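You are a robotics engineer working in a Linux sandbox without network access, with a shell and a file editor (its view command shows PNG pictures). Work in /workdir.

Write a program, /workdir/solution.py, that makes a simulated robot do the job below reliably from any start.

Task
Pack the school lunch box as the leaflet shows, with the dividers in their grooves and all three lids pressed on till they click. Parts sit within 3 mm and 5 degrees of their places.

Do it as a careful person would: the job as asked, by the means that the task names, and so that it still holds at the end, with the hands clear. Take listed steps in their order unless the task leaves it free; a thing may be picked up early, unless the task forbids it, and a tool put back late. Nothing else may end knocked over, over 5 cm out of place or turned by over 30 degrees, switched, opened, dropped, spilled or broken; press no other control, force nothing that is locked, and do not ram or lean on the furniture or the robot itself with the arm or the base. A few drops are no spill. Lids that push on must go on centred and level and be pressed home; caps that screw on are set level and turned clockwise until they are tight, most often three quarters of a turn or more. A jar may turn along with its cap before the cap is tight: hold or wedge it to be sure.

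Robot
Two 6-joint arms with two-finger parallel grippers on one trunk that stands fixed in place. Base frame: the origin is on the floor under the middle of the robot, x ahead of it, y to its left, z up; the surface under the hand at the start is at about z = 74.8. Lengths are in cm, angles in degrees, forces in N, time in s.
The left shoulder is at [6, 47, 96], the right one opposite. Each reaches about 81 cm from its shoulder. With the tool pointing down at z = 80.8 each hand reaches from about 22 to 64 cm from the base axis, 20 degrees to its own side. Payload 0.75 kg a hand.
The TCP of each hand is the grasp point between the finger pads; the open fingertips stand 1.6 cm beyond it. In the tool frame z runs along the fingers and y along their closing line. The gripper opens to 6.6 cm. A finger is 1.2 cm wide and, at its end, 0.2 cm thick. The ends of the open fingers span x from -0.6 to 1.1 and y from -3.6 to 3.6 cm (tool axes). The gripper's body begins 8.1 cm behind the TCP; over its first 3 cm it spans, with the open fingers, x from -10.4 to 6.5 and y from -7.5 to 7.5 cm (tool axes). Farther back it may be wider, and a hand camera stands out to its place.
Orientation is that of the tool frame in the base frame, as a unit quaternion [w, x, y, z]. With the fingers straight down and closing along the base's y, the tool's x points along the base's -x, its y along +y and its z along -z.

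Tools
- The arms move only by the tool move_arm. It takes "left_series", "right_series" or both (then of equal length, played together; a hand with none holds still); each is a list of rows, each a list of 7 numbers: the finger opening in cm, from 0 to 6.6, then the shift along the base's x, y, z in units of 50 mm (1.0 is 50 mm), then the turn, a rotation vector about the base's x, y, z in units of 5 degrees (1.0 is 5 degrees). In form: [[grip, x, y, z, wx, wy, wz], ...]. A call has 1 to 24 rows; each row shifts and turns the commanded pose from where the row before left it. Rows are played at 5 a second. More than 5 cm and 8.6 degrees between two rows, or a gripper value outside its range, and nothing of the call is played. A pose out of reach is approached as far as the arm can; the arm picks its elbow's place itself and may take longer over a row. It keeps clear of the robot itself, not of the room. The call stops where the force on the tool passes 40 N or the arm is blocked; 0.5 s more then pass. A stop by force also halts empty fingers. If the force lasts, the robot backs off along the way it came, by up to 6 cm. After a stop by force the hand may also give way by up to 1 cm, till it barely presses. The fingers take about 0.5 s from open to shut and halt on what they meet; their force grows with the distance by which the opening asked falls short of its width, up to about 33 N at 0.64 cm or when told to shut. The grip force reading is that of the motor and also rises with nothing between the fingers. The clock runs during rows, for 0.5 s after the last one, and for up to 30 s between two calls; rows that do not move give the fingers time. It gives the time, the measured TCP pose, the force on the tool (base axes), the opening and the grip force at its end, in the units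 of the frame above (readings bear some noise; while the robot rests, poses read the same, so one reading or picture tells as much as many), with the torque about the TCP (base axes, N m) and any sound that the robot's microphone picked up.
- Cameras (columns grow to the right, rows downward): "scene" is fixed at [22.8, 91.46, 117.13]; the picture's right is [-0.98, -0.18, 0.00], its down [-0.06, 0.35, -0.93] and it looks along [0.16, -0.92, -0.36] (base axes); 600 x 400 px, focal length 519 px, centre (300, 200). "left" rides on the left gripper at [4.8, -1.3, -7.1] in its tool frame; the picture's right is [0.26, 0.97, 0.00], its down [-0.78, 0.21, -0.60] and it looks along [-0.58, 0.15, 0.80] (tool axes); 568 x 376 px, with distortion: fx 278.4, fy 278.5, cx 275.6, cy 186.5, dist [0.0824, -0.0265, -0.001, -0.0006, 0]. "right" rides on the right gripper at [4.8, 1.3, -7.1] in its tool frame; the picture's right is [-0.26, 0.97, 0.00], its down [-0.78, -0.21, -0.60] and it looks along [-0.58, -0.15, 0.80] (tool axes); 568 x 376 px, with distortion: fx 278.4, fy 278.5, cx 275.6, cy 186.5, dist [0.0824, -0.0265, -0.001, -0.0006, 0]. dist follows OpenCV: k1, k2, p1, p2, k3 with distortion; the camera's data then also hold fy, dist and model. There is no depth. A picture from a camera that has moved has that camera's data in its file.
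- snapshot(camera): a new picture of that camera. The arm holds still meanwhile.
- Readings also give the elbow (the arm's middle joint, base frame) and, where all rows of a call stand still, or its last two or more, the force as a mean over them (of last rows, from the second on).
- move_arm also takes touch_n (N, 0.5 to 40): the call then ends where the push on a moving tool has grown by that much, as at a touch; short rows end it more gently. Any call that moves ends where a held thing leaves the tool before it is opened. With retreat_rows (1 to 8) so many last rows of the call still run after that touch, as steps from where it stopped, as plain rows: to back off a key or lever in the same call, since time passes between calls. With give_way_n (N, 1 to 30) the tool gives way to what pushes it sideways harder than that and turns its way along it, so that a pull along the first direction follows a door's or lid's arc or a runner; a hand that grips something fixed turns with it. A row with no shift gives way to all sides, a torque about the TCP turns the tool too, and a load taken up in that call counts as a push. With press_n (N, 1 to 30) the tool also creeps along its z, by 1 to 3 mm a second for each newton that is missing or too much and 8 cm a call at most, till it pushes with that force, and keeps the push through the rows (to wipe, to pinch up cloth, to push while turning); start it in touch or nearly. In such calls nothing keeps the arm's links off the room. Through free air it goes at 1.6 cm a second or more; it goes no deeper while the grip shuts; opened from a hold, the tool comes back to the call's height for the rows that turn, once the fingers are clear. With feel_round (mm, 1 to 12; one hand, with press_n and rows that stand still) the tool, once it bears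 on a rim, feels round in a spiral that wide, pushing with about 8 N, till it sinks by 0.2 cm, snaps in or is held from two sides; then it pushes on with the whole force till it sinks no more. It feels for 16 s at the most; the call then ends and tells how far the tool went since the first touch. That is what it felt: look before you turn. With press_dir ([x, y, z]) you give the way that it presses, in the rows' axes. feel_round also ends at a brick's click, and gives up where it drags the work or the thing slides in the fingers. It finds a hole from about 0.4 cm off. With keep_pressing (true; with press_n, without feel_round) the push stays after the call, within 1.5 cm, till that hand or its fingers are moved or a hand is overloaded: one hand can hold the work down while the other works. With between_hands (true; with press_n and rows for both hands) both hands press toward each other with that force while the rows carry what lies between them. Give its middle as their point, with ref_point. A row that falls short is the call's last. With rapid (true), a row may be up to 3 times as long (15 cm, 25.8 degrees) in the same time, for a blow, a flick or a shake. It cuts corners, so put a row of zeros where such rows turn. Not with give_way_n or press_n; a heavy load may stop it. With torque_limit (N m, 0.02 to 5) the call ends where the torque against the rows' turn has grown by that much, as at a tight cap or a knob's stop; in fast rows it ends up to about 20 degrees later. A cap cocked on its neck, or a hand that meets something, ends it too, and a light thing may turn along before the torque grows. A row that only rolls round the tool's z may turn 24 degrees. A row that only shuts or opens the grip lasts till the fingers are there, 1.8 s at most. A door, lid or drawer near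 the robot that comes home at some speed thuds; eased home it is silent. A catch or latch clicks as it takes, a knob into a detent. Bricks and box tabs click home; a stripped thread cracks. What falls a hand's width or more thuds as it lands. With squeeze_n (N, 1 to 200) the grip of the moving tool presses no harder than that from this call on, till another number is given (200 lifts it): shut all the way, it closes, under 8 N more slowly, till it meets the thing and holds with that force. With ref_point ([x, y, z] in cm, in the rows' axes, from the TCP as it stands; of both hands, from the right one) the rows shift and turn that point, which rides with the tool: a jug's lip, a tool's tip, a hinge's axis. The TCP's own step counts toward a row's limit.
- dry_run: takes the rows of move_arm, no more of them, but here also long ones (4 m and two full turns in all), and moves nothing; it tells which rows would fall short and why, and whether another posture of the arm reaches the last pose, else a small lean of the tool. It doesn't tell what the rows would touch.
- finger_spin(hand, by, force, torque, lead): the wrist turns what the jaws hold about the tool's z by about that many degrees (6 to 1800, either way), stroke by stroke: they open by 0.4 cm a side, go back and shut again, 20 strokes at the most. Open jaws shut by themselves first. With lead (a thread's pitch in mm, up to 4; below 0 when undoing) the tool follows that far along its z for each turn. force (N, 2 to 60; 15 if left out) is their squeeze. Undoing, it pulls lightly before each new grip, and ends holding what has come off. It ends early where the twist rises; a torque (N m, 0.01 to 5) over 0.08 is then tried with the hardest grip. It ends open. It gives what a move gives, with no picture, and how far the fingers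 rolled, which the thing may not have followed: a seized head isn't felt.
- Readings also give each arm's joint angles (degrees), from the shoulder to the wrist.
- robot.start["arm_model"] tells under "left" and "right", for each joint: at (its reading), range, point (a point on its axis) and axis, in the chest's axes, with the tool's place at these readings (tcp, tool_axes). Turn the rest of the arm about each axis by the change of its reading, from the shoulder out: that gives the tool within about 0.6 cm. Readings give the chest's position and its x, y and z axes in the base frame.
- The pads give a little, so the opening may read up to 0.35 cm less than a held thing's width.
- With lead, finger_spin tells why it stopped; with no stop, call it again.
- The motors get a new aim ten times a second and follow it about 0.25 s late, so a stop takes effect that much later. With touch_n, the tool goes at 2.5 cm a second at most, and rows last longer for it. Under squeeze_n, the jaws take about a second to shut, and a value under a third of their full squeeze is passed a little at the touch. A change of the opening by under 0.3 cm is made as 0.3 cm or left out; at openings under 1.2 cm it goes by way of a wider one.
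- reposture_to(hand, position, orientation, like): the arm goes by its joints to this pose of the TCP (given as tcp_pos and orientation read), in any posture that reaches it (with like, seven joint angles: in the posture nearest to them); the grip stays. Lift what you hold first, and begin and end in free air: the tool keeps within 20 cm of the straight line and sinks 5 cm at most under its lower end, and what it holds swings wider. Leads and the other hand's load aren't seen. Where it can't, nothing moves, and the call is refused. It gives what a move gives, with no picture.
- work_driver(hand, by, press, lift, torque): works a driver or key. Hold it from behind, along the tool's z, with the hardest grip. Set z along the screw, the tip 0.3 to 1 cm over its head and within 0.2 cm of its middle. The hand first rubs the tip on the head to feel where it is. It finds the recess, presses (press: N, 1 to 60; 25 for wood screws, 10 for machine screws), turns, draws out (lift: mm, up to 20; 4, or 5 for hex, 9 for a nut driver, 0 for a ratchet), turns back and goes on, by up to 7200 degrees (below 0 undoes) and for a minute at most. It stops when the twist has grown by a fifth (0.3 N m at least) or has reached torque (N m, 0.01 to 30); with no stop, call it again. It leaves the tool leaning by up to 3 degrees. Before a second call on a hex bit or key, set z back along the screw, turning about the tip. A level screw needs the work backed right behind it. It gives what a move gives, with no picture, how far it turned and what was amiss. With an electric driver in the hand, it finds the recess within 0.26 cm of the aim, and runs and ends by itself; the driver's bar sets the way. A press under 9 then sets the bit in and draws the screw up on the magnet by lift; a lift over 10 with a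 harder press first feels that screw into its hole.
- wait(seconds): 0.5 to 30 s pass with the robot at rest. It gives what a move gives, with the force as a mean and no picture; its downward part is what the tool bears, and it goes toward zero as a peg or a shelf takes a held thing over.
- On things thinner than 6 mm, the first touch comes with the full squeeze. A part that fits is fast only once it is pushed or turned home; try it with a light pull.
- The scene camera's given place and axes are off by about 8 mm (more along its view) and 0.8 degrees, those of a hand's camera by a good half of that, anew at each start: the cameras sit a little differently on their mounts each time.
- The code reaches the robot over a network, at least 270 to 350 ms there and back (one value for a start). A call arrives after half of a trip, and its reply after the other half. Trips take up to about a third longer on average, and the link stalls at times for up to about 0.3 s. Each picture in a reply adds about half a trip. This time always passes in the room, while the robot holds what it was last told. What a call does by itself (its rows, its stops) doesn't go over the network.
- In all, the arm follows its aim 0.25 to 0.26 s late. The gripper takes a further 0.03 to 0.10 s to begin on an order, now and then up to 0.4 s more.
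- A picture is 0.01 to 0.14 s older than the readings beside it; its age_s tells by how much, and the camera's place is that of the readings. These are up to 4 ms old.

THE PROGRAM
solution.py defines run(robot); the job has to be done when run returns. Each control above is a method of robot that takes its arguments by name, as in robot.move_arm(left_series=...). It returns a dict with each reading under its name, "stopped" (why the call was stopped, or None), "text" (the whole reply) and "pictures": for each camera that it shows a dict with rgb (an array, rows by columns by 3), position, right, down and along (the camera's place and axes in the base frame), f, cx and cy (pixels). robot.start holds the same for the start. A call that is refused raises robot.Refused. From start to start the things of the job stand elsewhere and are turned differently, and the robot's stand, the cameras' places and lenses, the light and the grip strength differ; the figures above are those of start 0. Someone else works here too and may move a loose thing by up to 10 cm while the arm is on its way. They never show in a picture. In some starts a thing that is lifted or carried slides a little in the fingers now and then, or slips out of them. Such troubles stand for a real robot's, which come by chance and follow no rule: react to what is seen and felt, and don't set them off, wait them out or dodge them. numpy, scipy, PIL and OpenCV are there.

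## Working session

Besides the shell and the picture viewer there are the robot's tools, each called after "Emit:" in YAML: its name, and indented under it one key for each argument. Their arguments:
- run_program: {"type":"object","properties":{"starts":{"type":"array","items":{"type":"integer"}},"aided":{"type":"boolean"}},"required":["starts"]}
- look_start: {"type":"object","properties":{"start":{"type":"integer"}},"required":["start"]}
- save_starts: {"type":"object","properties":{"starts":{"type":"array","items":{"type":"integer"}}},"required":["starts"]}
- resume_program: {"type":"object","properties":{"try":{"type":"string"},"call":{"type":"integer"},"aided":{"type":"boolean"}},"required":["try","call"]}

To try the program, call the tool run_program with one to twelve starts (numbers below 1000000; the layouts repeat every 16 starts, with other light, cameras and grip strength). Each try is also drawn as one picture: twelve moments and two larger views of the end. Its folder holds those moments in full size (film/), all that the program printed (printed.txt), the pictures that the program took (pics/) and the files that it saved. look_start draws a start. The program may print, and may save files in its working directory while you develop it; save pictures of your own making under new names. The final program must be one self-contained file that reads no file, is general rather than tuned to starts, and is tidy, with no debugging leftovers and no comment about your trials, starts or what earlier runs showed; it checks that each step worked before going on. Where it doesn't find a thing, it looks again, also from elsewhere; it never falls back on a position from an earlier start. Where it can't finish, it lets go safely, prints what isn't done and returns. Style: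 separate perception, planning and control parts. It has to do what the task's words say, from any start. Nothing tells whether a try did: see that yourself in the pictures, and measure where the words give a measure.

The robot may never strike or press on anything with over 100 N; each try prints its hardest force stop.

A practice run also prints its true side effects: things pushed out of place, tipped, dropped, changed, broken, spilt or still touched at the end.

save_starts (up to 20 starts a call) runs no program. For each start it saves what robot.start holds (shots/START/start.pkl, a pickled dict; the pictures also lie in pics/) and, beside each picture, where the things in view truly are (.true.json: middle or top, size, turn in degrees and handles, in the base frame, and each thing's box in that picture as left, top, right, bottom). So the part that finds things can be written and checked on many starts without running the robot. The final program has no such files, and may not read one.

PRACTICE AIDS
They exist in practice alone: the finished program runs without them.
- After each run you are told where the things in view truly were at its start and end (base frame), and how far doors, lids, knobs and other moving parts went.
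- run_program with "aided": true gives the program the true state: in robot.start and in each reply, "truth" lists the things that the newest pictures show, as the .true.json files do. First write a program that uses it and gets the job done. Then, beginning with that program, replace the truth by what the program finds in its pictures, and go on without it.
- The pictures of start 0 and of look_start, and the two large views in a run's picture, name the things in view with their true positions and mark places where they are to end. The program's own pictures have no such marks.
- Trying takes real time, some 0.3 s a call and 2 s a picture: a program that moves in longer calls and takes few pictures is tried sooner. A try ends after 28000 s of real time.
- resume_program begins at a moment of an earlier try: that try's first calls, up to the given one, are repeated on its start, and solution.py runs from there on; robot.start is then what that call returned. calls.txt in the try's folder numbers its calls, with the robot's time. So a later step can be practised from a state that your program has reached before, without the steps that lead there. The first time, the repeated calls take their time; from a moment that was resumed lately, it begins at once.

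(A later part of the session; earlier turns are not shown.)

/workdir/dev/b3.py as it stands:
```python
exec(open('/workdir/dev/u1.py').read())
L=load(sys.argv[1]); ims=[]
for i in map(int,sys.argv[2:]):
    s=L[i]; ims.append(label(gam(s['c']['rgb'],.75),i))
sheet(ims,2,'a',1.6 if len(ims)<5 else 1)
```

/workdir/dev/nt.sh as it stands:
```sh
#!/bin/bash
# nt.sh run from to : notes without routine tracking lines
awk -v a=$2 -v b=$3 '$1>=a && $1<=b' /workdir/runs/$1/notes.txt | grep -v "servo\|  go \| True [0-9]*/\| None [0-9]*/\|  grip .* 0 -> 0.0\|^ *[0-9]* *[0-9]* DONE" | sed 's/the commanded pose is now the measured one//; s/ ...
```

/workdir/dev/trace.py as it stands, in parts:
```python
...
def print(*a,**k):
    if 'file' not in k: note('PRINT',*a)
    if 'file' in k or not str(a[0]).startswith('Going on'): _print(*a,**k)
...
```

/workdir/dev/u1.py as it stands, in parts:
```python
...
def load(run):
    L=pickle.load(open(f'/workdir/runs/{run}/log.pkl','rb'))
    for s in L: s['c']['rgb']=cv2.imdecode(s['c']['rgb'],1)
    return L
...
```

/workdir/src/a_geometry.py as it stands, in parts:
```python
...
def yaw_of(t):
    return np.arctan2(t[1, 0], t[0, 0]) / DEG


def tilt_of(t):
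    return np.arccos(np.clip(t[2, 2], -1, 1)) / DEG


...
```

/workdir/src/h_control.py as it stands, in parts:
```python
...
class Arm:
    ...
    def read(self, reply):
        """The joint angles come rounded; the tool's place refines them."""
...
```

```bash
cd /workdir; cat src/f_scene.py
```

```text
# =============================================================================
# Perception: finding things and keeping track of them
# =============================================================================
class Thing(Frame):
    """One of the things; sightings counts the pictures that showed it where it is believed to be.

    It is only glimpsed if it was found in a single picture."""

    def __init__(self, belief, kind):
        super().__init__(belief, None, np.eye(4), np.zeros(6))
        self.kind, self.sightings, self.glimpsed = kind, 0, False

    @property
    def place(self):
        return self.pose[:3, 3]

    @property
    def middle(self):
        return apply(self.pose, Z * self.kind.height / 2)


class View:
    """A picture, and the frame of the camera that took it."""

    def __init__(self, scene, picture, camera):
        self.scene, self.picture, self.camera = scene, picture, camera
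        self.grippers = [(inverse(hand.tool.pose) @ camera.pose, fingers(hand.opening) + PALM * (hand.camera is not camera))
                         for hand in scene.hands.values()]

    def frozen(self):
        """The same view, to be kept while the camera moves on."""
        view = copy.copy(self)
        view.camera = Frame(Belief(), None, self.camera.pose, np.zeros(6))
        view.camera.belief.covariance = self.scene.belief.spread(self.camera, self.scene.box)
        return view

    def blur(self, at):
        """How unsure the camera's own pose makes a pose in the room."""
        rows = self.camera.sensitivity(at)
        return rows @ self.camera.belief.covariance @ rows.T + np.diag([0.1, 0.1, 0.1, 0.3, 0.3, 0.3]) ** 2

    def screens(self, without=None):
        """The grippers and things that may hide something."""
        skipped = [without, *self.scene.fittings] if without is self.scene.box else [without]
        return self.grippers + [(inverse(thing.pose) @ self.camera.pose, thing.kind.body)
                                for thing in self.scene.known() if thing not in skipped]

    def outlines(self, kind, screens):
        """The function that gives a kind's visible outlines for a pose in the camera's frame."""
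        looks = [(*look, -np.inf) for look in kind.looks]
        if kind is BOX:
            looks += [(*look, BOX.height - 0.3) for look in self.scene.fittings.values()]

        def parts(seen):
            found = []
            for colour, solids, lowest in looks:
                points, tangents = silhouette(self.picture, solids, seen)
                high = points[:, 2] > lowest
                found.append((colour, *in_view(self.picture, points[high], tangents[high], solids, seen, screens)))
            return [part for part in found if len(part[1])]
        return parts

    def fit(self, kind, guess, spread, screens):
        """Fit a kind near a pose in the room, and note how much of its outline was in view."""
        fit = Fit(self.picture, self.outlines(kind, screens), inverse(self.camera.pose) @ guess, spread)
        whole = sum(len(silhouette(self.picture, solids, fit.pose)[0]) for _, solids in kind.looks[-1:])
        fit.visible = fit.expected / max(whole / len(kind.looks[-1][1]) ** 0.8, 1)
        return fit

    def support(self, kind, yaw, places, bare):
        """How well the picture bears out a kind's outline, at each of some places close together."""
        picture, to_camera = self.picture, inverse(self.camera.pose)
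        seen = to_camera @ flat_pose(*places.mean(0), yaw)
        shifts = (places - places.mean(0)) @ to_camera[:3, :3].T
        score = np.zeros(len(places))
        for colour, solids in kind.looks:
            spacing = solids[0].radius * picture.focal[0] / max(seen[2, 3], 5) / 8
            points, tangents = silhouette(picture, solids, seen, spacing)
            points, _, normals = in_view(picture, points, tangents, solids, seen, [], margin=-150)
            if len(points) < 8:
                continue
            pixels = picture.pixels(apply(seen, points) + shifts[:, None])
            clear = picture.inside(pixels) * sample(bare, pixels)
            for reach in (2.5, max(grid_step(kind) * picture.focal[0] / seen[2, 3], 4)):
                inner, outer = pixels - reach * normals, pixels + reach * normals
                step = np.linalg.norm(sample(picture.tones, inner) - sample(picture.tones, outer), axis=-1)
                like = sample(picture.mask(colour), inner) * (1 - 0.65 * sample(picture.mask(colour), outer))
                score += (clear * like * step / (step + 1.5)).mean(1) / 2 / len(kind.looks)
        return score

    def guesses(self, kind, around, radius, yaws):
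        """The few flat poses within a radius at which a kind most likely stands."""
        picture, scene, step = self.picture, self.scene, grid_step(kind)
        offsets = np.array(list(itertools.product(np.arange(-radius, radius, step), repeat=2)))
        spots = around[:2] + offsets[np.linalg.norm(offsets, axis=1) < radius]
        places = np.c_[spots, scene.ground(kind, spots)]
        colour, solids = kind.looks[0]
        ahead = apply(inverse(self.camera.pose), places + Z * solids[0].middle[2])
        pixels = picture.pixels(ahead)
        likely = picture.inside(pixels) & (ahead[:, 2] > 3) & scene.on_table(places)
        likely &= sample(cv2.blur(picture.mask(colour), (15, 15)), pixels[None])[0] > 0.1
        places = places[likely]
        grid = np.stack(np.meshgrid(*[np.arange(0, size, 4) for size in picture.size]), -1)
        bare = ~hidden(picture.rays(grid), np.inf, self.grippers)
        bare = cv2.resize(bare.astype(np.float32), tuple(picture.size.tolist()))
        cells = np.unique(places[:, :2] // (10 * step), axis=0, return_inverse=True)[1].ravel()
        scored = [np.zeros((0, 5))]
        for cell, yaw in itertools.product(np.unique(cells), yaws):
            group = places[cells == cell]
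            scored.append(np.c_[group, np.full(len(group), yaw), self.support(kind, yaw, group, bare)])
        scored, best = np.vstack(scored), []
        while len(scored) and len(best) < 5 and scored[:, 4].max() > 0.12:
            best.append(scored[np.argmax(scored[:, 4])])
            apart = np.linalg.norm(scored[:, :2] - best[-1][:2], axis=1) > 3.5 * step
            scored = scored[apart | (np.abs(wrap(scored[:, 3] - best[-1][3], 180)) > 50)]
        return [flat_pose(*row[:4]) for row in best]


def grid_step(kind):
    return max(0.6, kind.radius / 12)


class TableMap:
    """The table from above as the pictures show it: wood counts for one, grey for minus one."""
    CELL = 0.5

    def __init__(self):
        self.xs, self.ys = np.arange(10, 85, self.CELL), np.arange(-70, 80, self.CELL)
        self.points = np.stack(np.meshgrid(self.xs, self.ys, [TABLE + 0.8], indexing="ij"), -1)[:, :, 0]
        self.votes, self.weights = np.zeros((2, len(self.xs), len(self.ys)))

    def add(self, view):
        picture, ahead = view.picture, apply(inverse(view.camera.pose), self.points)
        pixels = picture.pixels(ahead)
        clear = picture.inside(pixels) & (ahead[..., 2] > 5)
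        clear &= ~hidden(ahead / np.maximum(ahead[..., 2:], 1), ahead[..., 2], view.screens())
        weights = clear * ((view.camera.pose[2, 3] - TABLE) / np.linalg.norm(ahead, axis=-1)) ** 6
        self.votes += weights * sample(picture.mask(WOOD) - picture.mask(GREY), pixels)
        self.weights += weights

    @property
    def wood(self):
        return (self.votes / (self.weights + 0.02)).astype(np.float32)

    def mat(self, side_of, sign):
        """The pose of the grey oblong on one side of a place, and how well wood surrounds it, up to 2."""
        offsets = np.arange(-40, 41) * self.CELL
        grid = np.stack(np.meshgrid(offsets, offsets, indexing="ij"), -1)
        allowed = (np.abs(self.xs - side_of[0])[:, None] < 20) & (np.abs(sign * (self.ys - side_of[1]) - 35) < 15)
        found = []
        for yaw in np.arange(-8, 8.1, 1.0):
            beyond = (np.abs(grid @ about_z(yaw)[:2, :2]) - MAT_HALF).max(-1)
            outer, inner = np.interp(beyond, [0, 0.4, 3], [0, 1, 0]), np.interp(beyond, [-3, -0.4, 0], [0.05, 1, 0])
            pattern = (outer / outer.sum() - inner / inner.sum()).astype(np.float32)
            scores = cv2.filter2D(self.wood, -1, pattern, borderType=cv2.BORDER_CONSTANT) * allowed
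            row, column = np.unravel_index(np.argmax(scores), scores.shape)
            found.append((flat_pose(self.xs[row], self.ys[column], TABLE, yaw), scores[row, column]))
        return max(found, key=lambda entry: entry[1])

    def near_edge(self, mats):
        """The x at which the wood begins in front of the mats."""
        corners = np.vstack([apply(mat.pose, MAT.foot) for mat in mats])
        span = (self.ys > corners[:, 1].min()) & (self.ys < corners[:, 1].max())
        profile = self.votes[:, span].sum(1) / (self.weights[:, span].sum(1) + 1e-3)
        rises = np.correlate(profile, np.repeat([-1, 1], 5), "same") * (self.xs < corners[:, 0].min())
        return self.xs[np.argmax(rises)] if rises.max() > 2.5 else corners[:, 0].min()


class Scene:
    """Everything that is known about the hands and the things."""
    FLAT = np.array([0.6, 0.6, 0.04, 0.2, 0.2, 5.0])
    LEANING = np.array([0.6, 0.6, 0.3, 4.0, 4.0, 6.0])
    IN_GRIP = np.array([0.3, 0.08, 0.3, 1.0, 5.0, 1.0])

    def __init__(self, kinds):
        self.belief = Belief()
        self.hands = {side: Hand(self.belief, side) for side in SIDES}
        self.box = Thing(self.belief, BOX)
        self.mats = [Thing(self.belief, MAT) for _ in range(2)]
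        self.parts = [Thing(self.belief, kind) for kind in kinds]
        self.things = [self.box] + self.parts
        self.fittings = {}
        self.near_edge, self.far_edge = 0.0, 85.0

    def known(self):
        """The loose things whose places are known."""
        return [thing for thing in self.things if thing.sightings]

    def tracked(self):
        return [thing for thing in self.known() if thing not in self.fittings]

    def packed(self):
        return [thing for thing in self.known() if thing.parent and not self.holder(thing)]

    def holder(self, thing):
        return next((hand for hand in self.hands.values() if hand.held is thing), None)

    def free_sides(self):
        return [side for side, hand in self.hands.items() if not hand.held]

    def fix(self, divider, local):
        """A divider sits in its grooves: from now on its top edge counts as a part of the box."""
        self.belief.reset(divider, self.box, local, np.zeros(6))
        colour, solids = divider.kind.looks[0]
        self.fittings[divider] = (colour, [Solid(apply(local, solids[0].corners))])

    def on_table(self, places):
        return (places[..., 0] > self.near_edge - 1.5) & (places[..., 0] < self.far_edge)

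    def settle_mats(self, table_map):
        """Take the two mats and the room to work in from a map; False if it doesn't show them well."""
        found = [table_map.mat(self.box.place, sign) for sign in (1, -1)]
        if min(score for _, score in found) < 0.8:
            return False
        for mat, (at, _) in zip(self.mats, found):
            mat.local, mat.sightings = at, 1
        self.near_edge = table_map.near_edge(self.mats)
        self.far_edge = max(apply(mat.pose, MAT.foot)[:, 0].max() for mat in self.mats) + 3
        return True

    def ground(self, kind, spots):
        """The height at which a thing would stand at each spot."""
        heights = np.full(len(spots), TABLE)
        bases = [(mat, MAT_HALF, MAT_HEIGHT) for mat in self.mats]
        bases += [(self.box, (7.5, 10.5), BOX.height if kind is BOX_LID else BOX_FLOOR)]
        bases += [(part, (7.5, 3.0), BOX_FLOOR + part.kind.height) for part in self.packed() if part.kind is FREEZER_BLOCK]
        for base, half, height in bases:
            if base.sightings and base.kind is not kind:
                inside = np.abs(apply(inverse(base.pose), np.c_[spots, heights])[:, :2]) < half
                heights[inside.all(1)] = TABLE + height
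        return heights

    def rests(self, kind, near):
        """The ways a thing may rest near a pose, flat or leaning on a mat's edge: (pose, sigmas)."""
        spot, yaw = near[:2, 3], yaw_of(near)
        heights = set(self.ground(kind, spot + 0.7 * np.array([[0, 0], [1, 0], [-1, 0], [0, 1], [0, -1]])))
        ways = [(flat_pose(*spot, height, yaw), self.FLAT) for height in heights]
        if kind is not BOX and np.linalg.norm(spot - self.box.place[:2]) < 11:
            ways += [(flat_pose(*spot, max(heights), yaw), self.LEANING)]
        for mat in [mat for mat in self.mats if mat.sightings]:
            local = apply(inverse(mat.pose), near[:3, 3])[:2]
            beyond = np.abs(local) - MAT_HALF
            outward = mat.pose[:3, np.argmax(beyond)] * np.sign(local[np.argmax(beyond)])
            extent = (kind.foot @ about_z(yaw).T @ outward).max()
            if -0.8 < beyond.max() < extent + 0.8:
                angle = np.arctan2(MAT_HEIGHT, max(beyond.max(), 0.3) + extent)
                rotation = turn(np.cross(Z, outward) * angle / DEG) @ about_z(yaw)
                ways.append((pose((*spot, TABLE + extent * np.sin(angle)), rotation), self.LEANING))
        return ways

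    def absorb(self, view, frame, fit, floor, slack=None):
        """Take in a fit. Where it is too surprising, the frame has moved within its slack."""
        rows, values = fit.measurement(inverse(view.camera.pose) @ frame.pose)
        noise = np.eye(len(values)) + rows @ np.diag(np.square(floor)) @ rows.T
        rows = rows @ self.belief.relative(frame, view.camera)
        if slack is not None and self.belief.surprise(rows, values, noise) > 20:
            self.belief.doubt(frame, slack)
        self.belief.update(rows, values, noise)

    @staticmethod
    def floor(kind):
        """How far a fit may be off, whatever the number of its points."""
        return [0.03, 0.03, 0.05] + [1.2 / kind.radius] * 3 if kind.period else [0.04, 0.04, 0.08, 1.0, 1.0, 1.0]

    def appearance(self, thing):
        holder = self.holder(thing)
        if holder and thing.kind.soft:
            return squashed(thing.kind, int(holder.opening * 10 + 1))
        return thing.kind.shaded if thing.parent and not holder else thing.kind

    def track(self, view, thing):
        """Whether the picture shows a thing about where it is believed to be; None if it can't tell."""
        screens, kind = view.screens(thing), self.appearance(thing)
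        slacks = [self.IN_GRIP] if self.holder(thing) else [self.FLAT] + [self.LEANING] * bool(thing.parent)
        spread = self.belief.spread(thing, view.camera) + np.diag([0.06, 0.06, 0.06, 0.3, 0.3, 0.3]) ** 2
        fit, needed = view.fit(kind, thing.pose, spread, screens), slacks[0]
        if fit.expected < (20 if fit.visible > 0.2 else 55):
            return None
        for slack, enough in zip(slacks, (0.8, 0.6)):
            if fit.share < enough:
                wider = view.fit(kind, thing.pose, spread + np.diag(slack) ** 2, screens)
                if wider.matched > fit.matched / enough + 4:
                    fit, needed = wider, slack
        if fit.share < 0.55:
            return False if fit.visible > 0.45 and fit.share < 0.45 else None
        self.absorb(view, thing, fit, self.floor(kind), needed)
        thing.sightings += 1
        return True

    def weigh(self, view, kind, near, screens, visible):
        """Convincing fits of the ways to rest near a pose: (merit, kind, fit, resting pose, its sigmas)."""
        found = []
        for rest, sigmas in self.rests(kind, near):
            for turned in [rest] + [rest @ flat_pose(0, 0, 0, 180)] * (kind.period == 360):
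                blur = view.blur(turned)
                fit = view.fit(kind, turned, blur + np.diag(sigmas) ** 2, screens)
                step = step_of(inverse(turned) @ view.camera.pose @ fit.pose)
                strain = step @ np.linalg.solve(blur + np.diag(sigmas * [3, 3, 1, 1, 1, 3]) ** 2, step)
                merit = fit.share - 0.01 * strain - 0.02 * (sigmas is self.LEANING)
                if fit.visible > visible and fit.expected > 20 and merit > 0.68:
                    found.append((merit + 0.1 * min(fit.visible, 1), kind, fit, turned, sigmas))
        return found

    def candidates(self, view, kind, around, radius):
        yaws = np.arange(0, 180, 60 / kind.radius) if kind.period else [0]
        if kind is BOX:
            yaws = np.arange(-40, 41, 8)
        screens, found = view.screens(), []
        wide = np.diag(self.FLAT * [1, 1, 4, 10, 10, 1] * grid_step(kind) / 0.6) ** 2
        for guess in view.guesses(kind, around, radius, yaws):
            rough = view.fit(kind, guess, view.blur(guess) + wide, screens)
            if rough.share > 0.35:
                found += self.weigh(view, kind, view.camera.pose @ rough.pose, screens, 0.5)
        return found

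    def adopt(self, view, thing, candidates):
        _, kind, fit, rest, sigmas = max(candidates, key=lambda entry: entry[0])
        self.belief.reset(thing, None, rest, sigmas * [3, 3, 1, 1, 1, 3 * bool(kind.period)])
        self.absorb(view, thing, fit, self.floor(kind))

    def search(self, view, thing, around, radius):
        """Look for a thing in one picture; True if it is found."""
        sightings, thing.sightings = thing.sightings, 0
        found = [entry for entry in self.candidates(view, thing.kind, around, radius) if not self.taken(thing.kind, entry[3])]
        if found:
            self.adopt(view, thing, found)
            thing.glimpsed = thing is not self.box
        thing.sightings = sightings + bool(found)
        return bool(found)

    def reconsider(self, view, thing):
        """From close by, decide anew which way round a thing is; True if it was seen."""
        found = self.weigh(view, thing.kind, thing.pose, view.screens(thing), 0.3)
        if found:
            self.adopt(view, thing, found)
        return bool(found)

    def follow(self, view, thing):
        """Track a thing, and look round it if it has been moved; None if the picture can't tell."""
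        seen = self.track(view, thing)
        if seen is False and not thing.parent:
            return self.search(view, thing, thing.place, 13)
        return seen

    def taken(self, kind, at):
        """Whether a known thing already fills the room that a thing at this pose would need."""
        for other in self.known():
            if kind is BOX and other.parent or kind is BOX_LID and (other.parent or other is self.box):
                continue
            points = apply(inverse(other.pose) @ at, kind.wire * 0.8 + Z * 0.1 * kind.height)
            middles = np.linalg.norm(apply(at, Z * kind.height / 2) - other.middle)
            if middles < 1.5 or any((solid.distance(points) < 0).any() for solid in other.kind.body):
                return True
        return False

    def locate_fingers(self, hand, pictures):
        """Fit the open fingers: they alone stay dark in pictures from different places."""
        picture = Picture({**pictures[0].data, "rgb": np.sort([picture.rgb for picture in pictures], 0)[-2]})
        points, tangents = finger_edges(hand.opening)
        spread = self.belief.spread(hand.tool, hand.camera) + np.diag([0.15, 0.15, 0.15, 0.1, 0.1, 0.1]) ** 2
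        fit = Fit(picture, lambda seen: [(BLACK, *in_view(picture, points, tangents, [], seen, []))],
                  inverse(hand.camera.local), spread)
        if fit.share > 0.6:
            self.absorb(View(self, picture, hand.camera), hand.tool, fit, [0.01, 0.01, 0.02, 0.03, 0.03, 0.03])
        return fit.share > 0.6


class Claim(Thing):
    """A thing as one picture seems to show it, to be borne out by other pictures."""

    def __init__(self, kind, rest, sigmas):
        super().__init__(Belief(), kind)
        self.belief.reset(self, None, rest, sigmas)
        self.rest, self.sigmas, self.marks = rest, sigmas, []

    @property
    def merit(self):
        """The mean mark without the worst fifth; few marks count for less."""
        marks = sorted(self.marks)[(len(self.marks) + 1) // 5:]
        return sum(marks) / (len(marks) + 0.3)

    def covers(self, kind, rest, sigmas):
        """Whether that would be the same claim again."""
        shift, turned = np.abs(rest - self.rest)[:3, 3], wrap(yaw_of(rest) - yaw_of(self.rest), kind.period or 1)
        return kind is self.kind and sigmas is self.sigmas and (shift < (0.5, 0.5, 0.3)).all() and abs(turned) < 8

    def hear(self, view):
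        """Mark how well a view agrees, if it shows the place."""
        blur = view.blur(self.pose)
        fit = view.fit(self.kind, self.pose, self.belief.covariance + blur, view.screens())
        if fit.visible > 0.4 and fit.expected > 20:
            rows, values = fit.measurement(inverse(view.camera.pose) @ self.pose)
            noise = np.eye(len(values)) + rows @ (blur + np.diag(np.square(Scene.floor(self.kind)))) @ rows.T
            self.marks.append(fit.share - 0.015 * min(self.belief.surprise(rows, values, noise), 20))
            if self.marks[-1] > 0.6:
                self.belief.update(rows, values, noise)
                self.sightings += 1


class Census:
    """Finds some things in several pictures together. The claims that they bear out best win."""

    def __init__(self, scene, things):
        self.scene, self.things = scene, things
        self.views, self.claims = [], []
        for thing in things:
            thing.sightings = 0

    def add(self, view, around):
        """Take in a frozen view, and place the things anew; True once all of them are certain."""
        for thing in self.things:
            thing.sightings = 0
        for claim in self.claims:
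            claim.hear(view)
        self.views.insert(0, view)
        for kind in dict.fromkeys(thing.kind for thing in self.things):
            for _, _, _, rest, sigmas in self.scene.candidates(view, kind, around, 35):
                if not any(claim.covers(kind, rest, sigmas) for claim in self.claims):
                    self.claims.append(Claim(kind, rest, sigmas))
                    for witness in self.views:
                        self.claims[-1].hear(witness)
        return self.settle() == len(self.things)

    def settle(self):
        """Give each thing the best claim that leaves room for the others; how many are certain."""
        certain = 0
        for claim in sorted(self.claims, key=lambda claim: -claim.merit):
            thing = next((thing for thing in self.things if thing.kind is claim.kind and not thing.sightings), None)
            if thing and claim.merit > 0.58 and not self.scene.taken(claim.kind, claim.pose):
                sigmas = claim.sigmas * [0.6, 0.6, 1, 1, 1, 0.5 * bool(claim.kind.period)]
                self.scene.belief.reset(thing, None, claim.pose, sigmas)
                thing.sightings, thing.glimpsed = claim.sightings, False
                certain += claim.sightings > 2 and claim.merit > 0.7
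        return certain
```

```bash
cd /workdir; python dev/b3.py 017_start44 24 25 26 27 28 29 30 31; cat dev/u1.py; python - <<'E'
exec(open('/workdir/dev/u1.py').read())
L=load('017_start44')
for i in (24,25,26,27,28):
    s=L[i]
    print(i,s['side'],s['call'])
    for n,P,sg in s['things']:
        if n=='sandwich': print('  ',n,P[:3,3].round(2),round(yaw_of(P)),round(tilt_of(P)),sg)
print(L[25]['truth']['sandwich quarter'])
E
```

```text
exec(open('/workdir/dev/an.py').read())
def load(run):
    L=pickle.load(open(f'/workdir/runs/{run}/log.pkl','rb'))
    for s in L: s['c']['rgb']=cv2.imdecode(s['c']['rgb'],1)
    return L
def sheet(ims,cols,name,scale=1):
    ims=[cv2.resize(i,None,fx=scale,fy=scale,interpolation=cv2.INTER_AREA) if scale!=1 else i for i in ims]
    h=max(i.shape[0] for i in ims); w=max(i.shape[1] for i in ims)
    ims=[np.pad(i,((0,h-i.shape[0]),(0,w-i.shape[1]),(0,0))) for i in ims]
    while len(ims)%cols: ims.append(np.zeros_like(ims[0]))
    im=np.vstack([np.hstack(ims[k:k+cols]) for k in range(0,len(ims),cols)])
    cv2.imwrite(f'/workdir/tmp/{name}.png',im[...,::-1])
def label(im,t):
    im=np.ascontiguousarray(im).astype(np.uint8).copy(); cv2.putText(im,str(t),(4,18),0,.6,(255,255,0),2); return im
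def wires(s,im=None,kinds=None):
    p=Picture(s['c']); im=(s['c']['rgb'] if im is None else im).copy()
    K={k.name:k for k in globals().values() if isinstance(k,Kind)}
    for n,P,k in s['things']:
        if k and (kinds is None or n in kinds):
            a=apply(inverse(s['cam'])@P,K[n].wire); a=a[a[:,2]>1]
            for x in p.pixels(a[::3]):
                if abs(x).max()<2000: cv2.circle(im,tuple(np.round(x).astype(int).tolist()),0,(255,0,0),-1)
    return im
KINDS={k.name:k for k in list(globals().values()) if isinstance(k,Kind)}
NAMES={'lunch box':'teal lunch box','sandwich':'sandwich quarter','purple pot':'purple snack pot','yellow pot':'yellow snack pot','muffin':'chocolate muffin','box lid':'lunch box lid'}
class FakeHand: pass
def parts_of(s,idx,P=None):
    n,Q,_=s['things'][idx]; P=Q if P is None else P; p=Picture(s['c'])
    bodies=[(t,fingers(o)+(PALM if k!=s['side'] else [])) for k,(t,o) in s['tools'].items()]
    bodies+=[(q,KINDS[m].body) for j,(m,q,k) in enumerate(s['things']) if k and j!=idx and m!='mat']
    screens=[(inverse(a)@s['cam'],b) for a,b in bodies]
    return p,View(None,p,None).outlines(KINDS[n],screens)(inverse(s['cam'])@P)
24 right 27
   sandwich [43.81 -1.71 74.8 ] 71 0 5
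   sandwich [ 44.8  -35.93  75.65] 153 13 2
25 left 30
   sandwich [43.81 -1.71 74.8 ] 71 0 5
   sandwich [ 44.79 -35.91  75.65] 153 13 3
26 left 33
   sandwich [43.66 -1.48 74.81] 71 0 6
   sandwich [ 44.79 -35.91  75.65] 153 13 3
27 left 36
   sandwich [43.68 -1.48 74.82] 71 0 0
   sandwich [ 44.79 -35.91  75.65] 153 13 3
28 left 37
   sandwich [43.72 -1.51 74.81] 71 0 0
   sandwich [ 44.79 -35.91  75.65] 153 13 3
[{'name': 'sandwich quarter', 'centre': [43.1, -1.9, 76.2], 'size': [5.2, 6.2, 2.8], 'yaw': -20.0, 'tilt': 0, 'foot_top_z': [74.8, 77.6]}, {'name': 'sandwich quarter', 'centre': [43.7, -36.3, 77.1], 'size': [5.2, 6.2, 2.8], 'yaw': 61.0, 'tilt': 14, 'foot_top_z': [74.8, 79.3]}]
```

View /workdir/tmp/a.png

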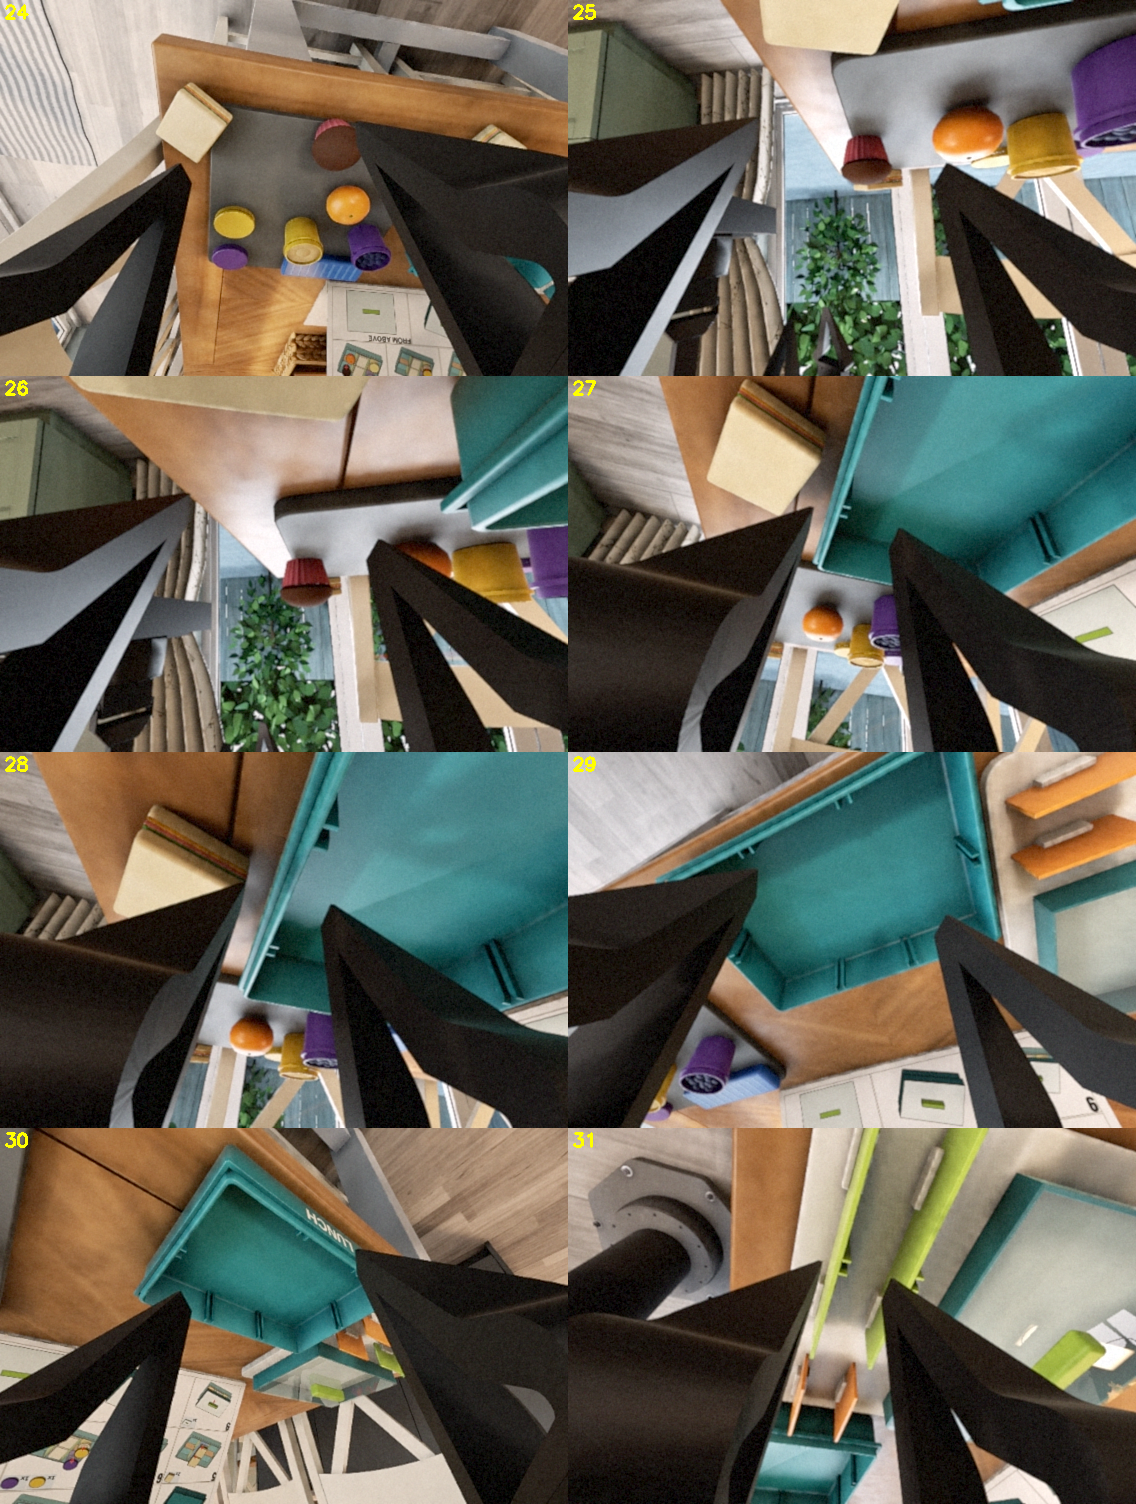

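```bash
cd /workdir; bash dev/nt.sh 017_start44 170 250 180 | head -70
```

```text
 172 625 slide freezer block [-4.42 0. 1.55] goal[ 61.36 -22.94 77.55] 1.5
 182 656 #98 l freezer block False 15/53 v1.00 
 182 656 #98 adopt freezer block m1.10 [ 68.34 -15.34 76. ] y89 t0 [67.5, -15.4, 76.8]
 183 660 INSPECT freezer block true [ 11.3 -24.2 2. ] foot 1.2 y0 t0 est [ 20.26 -28.9 2.09] y88.2 t0.3
 183 660 look_for [freezer block] [ 68.22 -15.11 75.99]
 186 673 found 103 [('freezer block', 3, '[ 9.51 -4.26 -0.04]', 0, 0)]
 186 673 slide freezer block [-4.42 0. 1.55] goal[ 61.09 -23.06 77.54] 1.5
 192 693 #104 r freezer block False 33/78 v0.64 
 192 693 #104 adopt freezer block m1.02 [ 69. -13.66 75.97] y89 t0 [67.5, -15.4, 76.8]
 195 707 #105 r freezer block False 10/56 v0.57 
 195 707 #105 adopt freezer block m0.84 [ 71.84 -11.24 76. ] y3 t0 [67.5, -15.4, 76.8]
 197 716 #106 r freezer block False 7/35 v0.59 
 197 716 #106 adopt freezer block m0.99 [ 67.41 -15.72 76. ] y88 t0 [67.5, -15.4, 76.8]
 202 732 #108 l freezer block False 17/52 v1.00 
 202 732 #108 adopt freezer block m1.10 [ 68.01 -15.19 76. ] y88 t0 [67.5, -15.4, 76.8]
 203 738 INSPECT freezer block true [ 11.3 -24.2 2. ] foot 1.2 y0 t0 est [ 20.03 -29.02 2.09] y86.7 t0.3
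 203 738 look_for [freezer block] [ 68.02 -15.17 75.99]
 206 751 #112 r sandwich False 2/42 v0.62 
 206 751 found 113 [('freezer block', 3, '[ 9.28 -4.45 -0.04]', 0, 0)]
 206 751 slide freezer block [-4.42 0. 1.55] goal[ 60.75 -23.22 77.54] 1.5
 212 771 #114 r freezer block False 14/139 v0.84 
 212 771 #114 adopt freezer block m1.01 [ 68.9 -14.11 75.98] y89 t0 [67.5, -15.4, 76.8]
 215 785 #115 r freezer block False 8/52 v0.54 
 215 785 #115 adopt freezer block m0.87 [ 70.94 -11.6 75.89] y9 t5 [67.5, -15.4, 76.8]
 217 793 #116 r freezer block False 13/46 v0.71 
 217 793 #116 adopt freezer block m0.99 [ 67.93 -15.24 76. ] y88 t0 [67.5, -15.4, 76.8]
 222 809 #118 l freezer block False 14/54 v1.00 
 222 809 #118 adopt freezer block m1.10 [ 68.1 -15.13 76. ] y88 t0 [67.5, -15.4, 76.8]
 223 815 INSPECT freezer block true [ 11.3 -24.2 2. ] foot 1.2 y0 t0 est [ 20.08 -29.02 2.08] y86.7 t0.3
 223 815 look_for [freezer block] [ 68.09 -15.15 75.99]
 226 828 #122 r sandwich False 2/44 v0.66 
 226 828 found 123 [('freezer block', 3, '[ 9.34 -4.44 -0.04]', 0, 0)]
 226 828 slide freezer block [-4.42 0. 1.55] goal[ 60.83 -23.2 77.54] 1.5
 232 848 #124 r freezer block False 12/136 v0.83 
 232 848 #124 adopt freezer block m1.06 [ 68.5 -14.69 76. ] y90 t0 [67.5, -15.4, 76.8]
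 235 862 #125 r freezer block False 5/54 v0.50 
 235 862 #125 adopt freezer block m0.87 [ 71.24 -12.39 75.67] y176 t6 [67.5, -15.4, 76.8]
 237 873 REPLY heard: thud
 237 873 #126 r freezer block False 0/29 v0.48 
 241 883 #127 l freezer block False 0/41 v0.79 
 241 883 #127 adopt freezer block m1.08 [ 68. -15.32 76. ] y86 t0 [67.5, -15.4, 76.8]
 242 889 INSPECT freezer block true [ 11.3 -24.2 2. ] foot 1.2 y0 t0 est [ 19.91 -29.21 2.07] y85.3 t0.3
 242 889 look_for [freezer block] [ 67.94 -15.33 75.99]
 245 902 #131 r sandwich False 2/42 v0.62 
 245 902 found 132 [('freezer block', 3, '[ 9.13 -4.6 -0.04]', 0, 0)]
 245 902 move_to yellow pot lid P[ 54.5 -30. 76. ] <right c0.9 at[0.14 0. ] y0 l15 t15,15>
 245 902 take yellow pot lid <right c0.9 at[0.14 0. ] y0 l15 t15,15>
 250 917 grip right 0 -> 5.51 32.1
```

```bash
cd /workdir; bash dev/nt.sh 017_start51 195 260 180 | head -60; echo; bash dev/nt.sh 017_start58 215 260 180 | head -40
```

```text
 198 698 INSPECT sandwich true [ 3.4 -0.06 3.4 ] foot 2.0 y-90 t0 est [ 3.45 -0.02 3.3 ] y-0.1 t0.1
 198 698 take sandwich <right c12.2 at[0.45 0.11] y0 l-0 t0,180>
 206 726 grip right 0 -> 4.34 1.0
 207 729 set_down right goal[-3.5 0. 1.88] 3.3199999999999994
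 208 732 !! set_down Trouble('the right arm has no free way')
 208 732 PRINT Going on after a mishap: the right arm has no free way.
 208 732 set_down right goal[-3.5 0. 1.88] 3.3199999999999994
 208 732 !! set_down Trouble('the right arm has no free way')
 208 732 PRINT Going on after a mishap: the right arm has no free way.
 208 732 set_down right goal[-3.5 0. 1.88] 3.3199999999999994
 208 732 !! set_down Trouble('the right arm has no free way')
 208 732 PRINT Going on after a mishap: the right arm has no free way.
 208 732 put_back right
 208 732 set_down right goal[ 31.94 -41.23 75.63] 2.0
 215 751 take sandwich <right c12.2 at[0.45 0.11] y0 l-0 t0,180>
 223 773 grip right 0 -> 4.52 4.2
 224 776 set_down right goal[-3.5 0. 1.88] 3.3199999999999994
 225 779 !! set_down Trouble('the right arm has no free way')
 225 779 PRINT Going on after a mishap: the right arm has no free way.
 225 779 set_down right goal[-3.5 0. 1.88] 3.3199999999999994
 225 779 !! set_down Trouble('the right arm has no free way')
 225 779 PRINT Going on after a mishap: the right arm has no free way.
 225 779 set_down right goal[-3.5 0. 1.88] 3.3199999999999994
 225 779 !! set_down Trouble('the right arm has no free way')
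 225 779 PRINT Going on after a mishap: the right arm has no free way.
 225 779 put_back right
 225 779 set_down right goal[ 31.97 -41.15 75.65] 2.0
 232 798 take sandwich <right c12.2 at[0.45 0.11] y0 l-0 t0,180>
 238 816 grip right 0 -> 4.78 2.8
 239 818 set_down right goal[-3.5 0. 1.88] 3.3199999999999994
 240 822 !! set_down Trouble('the right arm has no free way')
 240 822 PRINT Going on after a mishap: the right arm has no free way.
 240 822 set_down right goal[-3.5 0. 1.88] 3.3199999999999994
 240 822 !! set_down Trouble('the right arm has no free way')
 240 822 PRINT Going on after a mishap: the right arm has no free way.
 240 822 set_down right goal[-3.5 0. 1.88] 3.3199999999999994
 240 822 !! set_down Trouble('the right arm has no free way')
 240 822 PRINT Going on after a mishap: the right arm has no free way.
 240 822 put_back right
 240 822 set_down right goal[ 31.94 -41.17 75.65] 2.0
 247 840 take sandwich <right c12.2 at[0.45 0.11] y0 l-0 t0,180>
 255 862 grip right 0 -> 4.76 2.7
 256 864 set_down right goal[-3.5 0. 1.88] 3.3199999999999994
 257 868 !! set_down Trouble('the right arm has no free way')
 257 868 PRINT Going on after a mishap: the right arm has no free way.
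 257 868 set_down right goal[-3.5 0. 1.88] 3.3199999999999994
 257 868 !! set_down Trouble('the right arm has no free way')
 257 868 PRINT Going on after a mishap: the right arm has no free way.
 257 868 set_down right goal[-3.5 0. 1.88] 3.3199999999999994
 257 868 !! set_down Trouble('the right arm has no free way')
 257 868 PRINT Going on after a mishap: the right arm has no free way.
 257 868 put_back right
 257 868 set_down right goal[ 31.94 -41.13 75.66] 2.0

 222 799 grip right 0 -> 4.49 5.6
 223 801 set_down right goal[-3.5 0. 1.88] 3.3199999999999994
 224 805 !! set_down Trouble('the right arm has no free way')
 224 805 PRINT Going on after a mishap: the right arm has no free way.
 224 805 set_down right goal[-3.5 0. 1.88] 3.3199999999999994
 224 805 !! set_down Trouble('the right arm has no free way')
 224 805 PRINT Going on after a mishap: the right arm has no free way.
 224 805 set_down right goal[-3.5 0. 1.88] 3.3199999999999994
 224 805 !! set_down Trouble('the right arm has no free way')
 224 805 PRINT Going on after a mishap: the right arm has no free way.
 224 805 put_back right
 224 805 set_down right goal[ 38.11 -50.63 75.64] 2.0
 230 822 take sandwich <right c3.2 at[0.67 0. ] y0 l-15 t0,180>
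 238 842 grip right 0 -> 4.64 3.9
 239 845 set_down right goal[-3.5 0. 1.88] 3.3199999999999994
 240 849 !! set_down Trouble('the right arm has no free way')
 240 849 PRINT Going on after a mishap: the right arm has no free way.
 240 849 set_down right goal[-3.5 0. 1.88] 3.3199999999999994
 240 849 !! set_down Trouble('the right arm has no free way')
 240 849 PRINT Going on after a mishap: the right arm has no free way.
 240 849 set_down right goal[-3.5 0. 1.88] 3.3199999999999994
 240 849 !! set_down Trouble('the right arm has no free way')
 240 849 PRINT Going on after a mishap: the right arm has no free way.
 240 849 put_back right
 240 849 set_down right goal[ 38.12 -50.56 75.67] 2.0
 247 868 take sandwich <right c3.3 at[0.67 0. ] y0 l-15 t0,180>
 254 886 grip right 0 -> 4.58 5.2
 255 889 set_down right goal[-3.5 0. 1.88] 3.3199999999999994
 256 892 !! set_down Trouble('the right arm has no free way')
 256 892 PRINT Going on after a mishap: the right arm has no free way.
 256 892 set_down right goal[-3.5 0. 1.88] 3.3199999999999994
 256 892 !! set_down Trouble('the right arm has no free way')
 256 892 PRINT Going on after a mishap: the right arm has no free way.
 256 892 set_down right goal[-3.5 0. 1.88] 3.3199999999999994
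 256 892 !! set_down Trouble('the right arm has no free way')
 256 892 PRINT Going on after a mishap: the right arm has no free way.
 256 892 put_back right
 256 892 set_down right goal[ 38.18 -50.62 75.65] 2.0
```

```bash
cd /workdir; python dev/b3.py 017_start44 94 95 96 97 98 104 105 106 124 125 126 131;  awk '$1>=160 && $1<=183' runs/017_start44/notes.txt | cut -c1-200; sed -n 170,183p runs/017_start44/calls.txt | cut -c1-250
```

```text
 163   601     grip right 0 -> 5.33 31.9
 164   603     #94 r purple pot True 119/133 v1.04 true [  2.8 -20.2   3.7] foot 1.2 y-90 t0 est [ 11.77 -24.43   5.63] y29.1 t0.3
 164   603  set_down right goal[49.5 -3.  74.8] 2.0
 167   612     #95 r purple pot True 124/131 v1.03 true [  2.8 -20.2   3.7] foot 1.2 y-90 t0 est [  1.68 -16.57  10.34] y58.8 t0.3
 172   625 slide freezer block [-4.42  0.    1.55] goal[ 61.36 -22.94  77.55] 1.5
 173   627    grip right 0 -> 0.0 24.5
 178   644    #97 r freezer block None 38/78 v0.65 
 182   656    #98 l freezer block False 15/53 v1.00 
 182   656    #98 adopt freezer block m1.10 [ 68.34 -15.34  76.  ] y89 t0 [67.5, -15.4, 76.8]
 183   660  INSPECT freezer block true [ 11.3 -24.2   2. ] foot 1.2 y0 t0 est [ 20.26 -28.9    2.09] y88.2 t0.3
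 183   660 look_for [freezer block] [ 68.22 -15.11  75.99]
170 410.7 s snapshot
171 411.3 s snapshot
172 413.6 s move_arm
173 413.9 s snapshot
174 414.4 s snapshot
175 417.3 s move_arm
176 423.0 s move_arm
177 428.7 s move_arm
178 429.0 s snapshot
179 429.6 s snapshot
180 432.9 s move_arm
181 433.2 s snapshot
182 435.4 s move_arm
183 438.2 s move_arm
```

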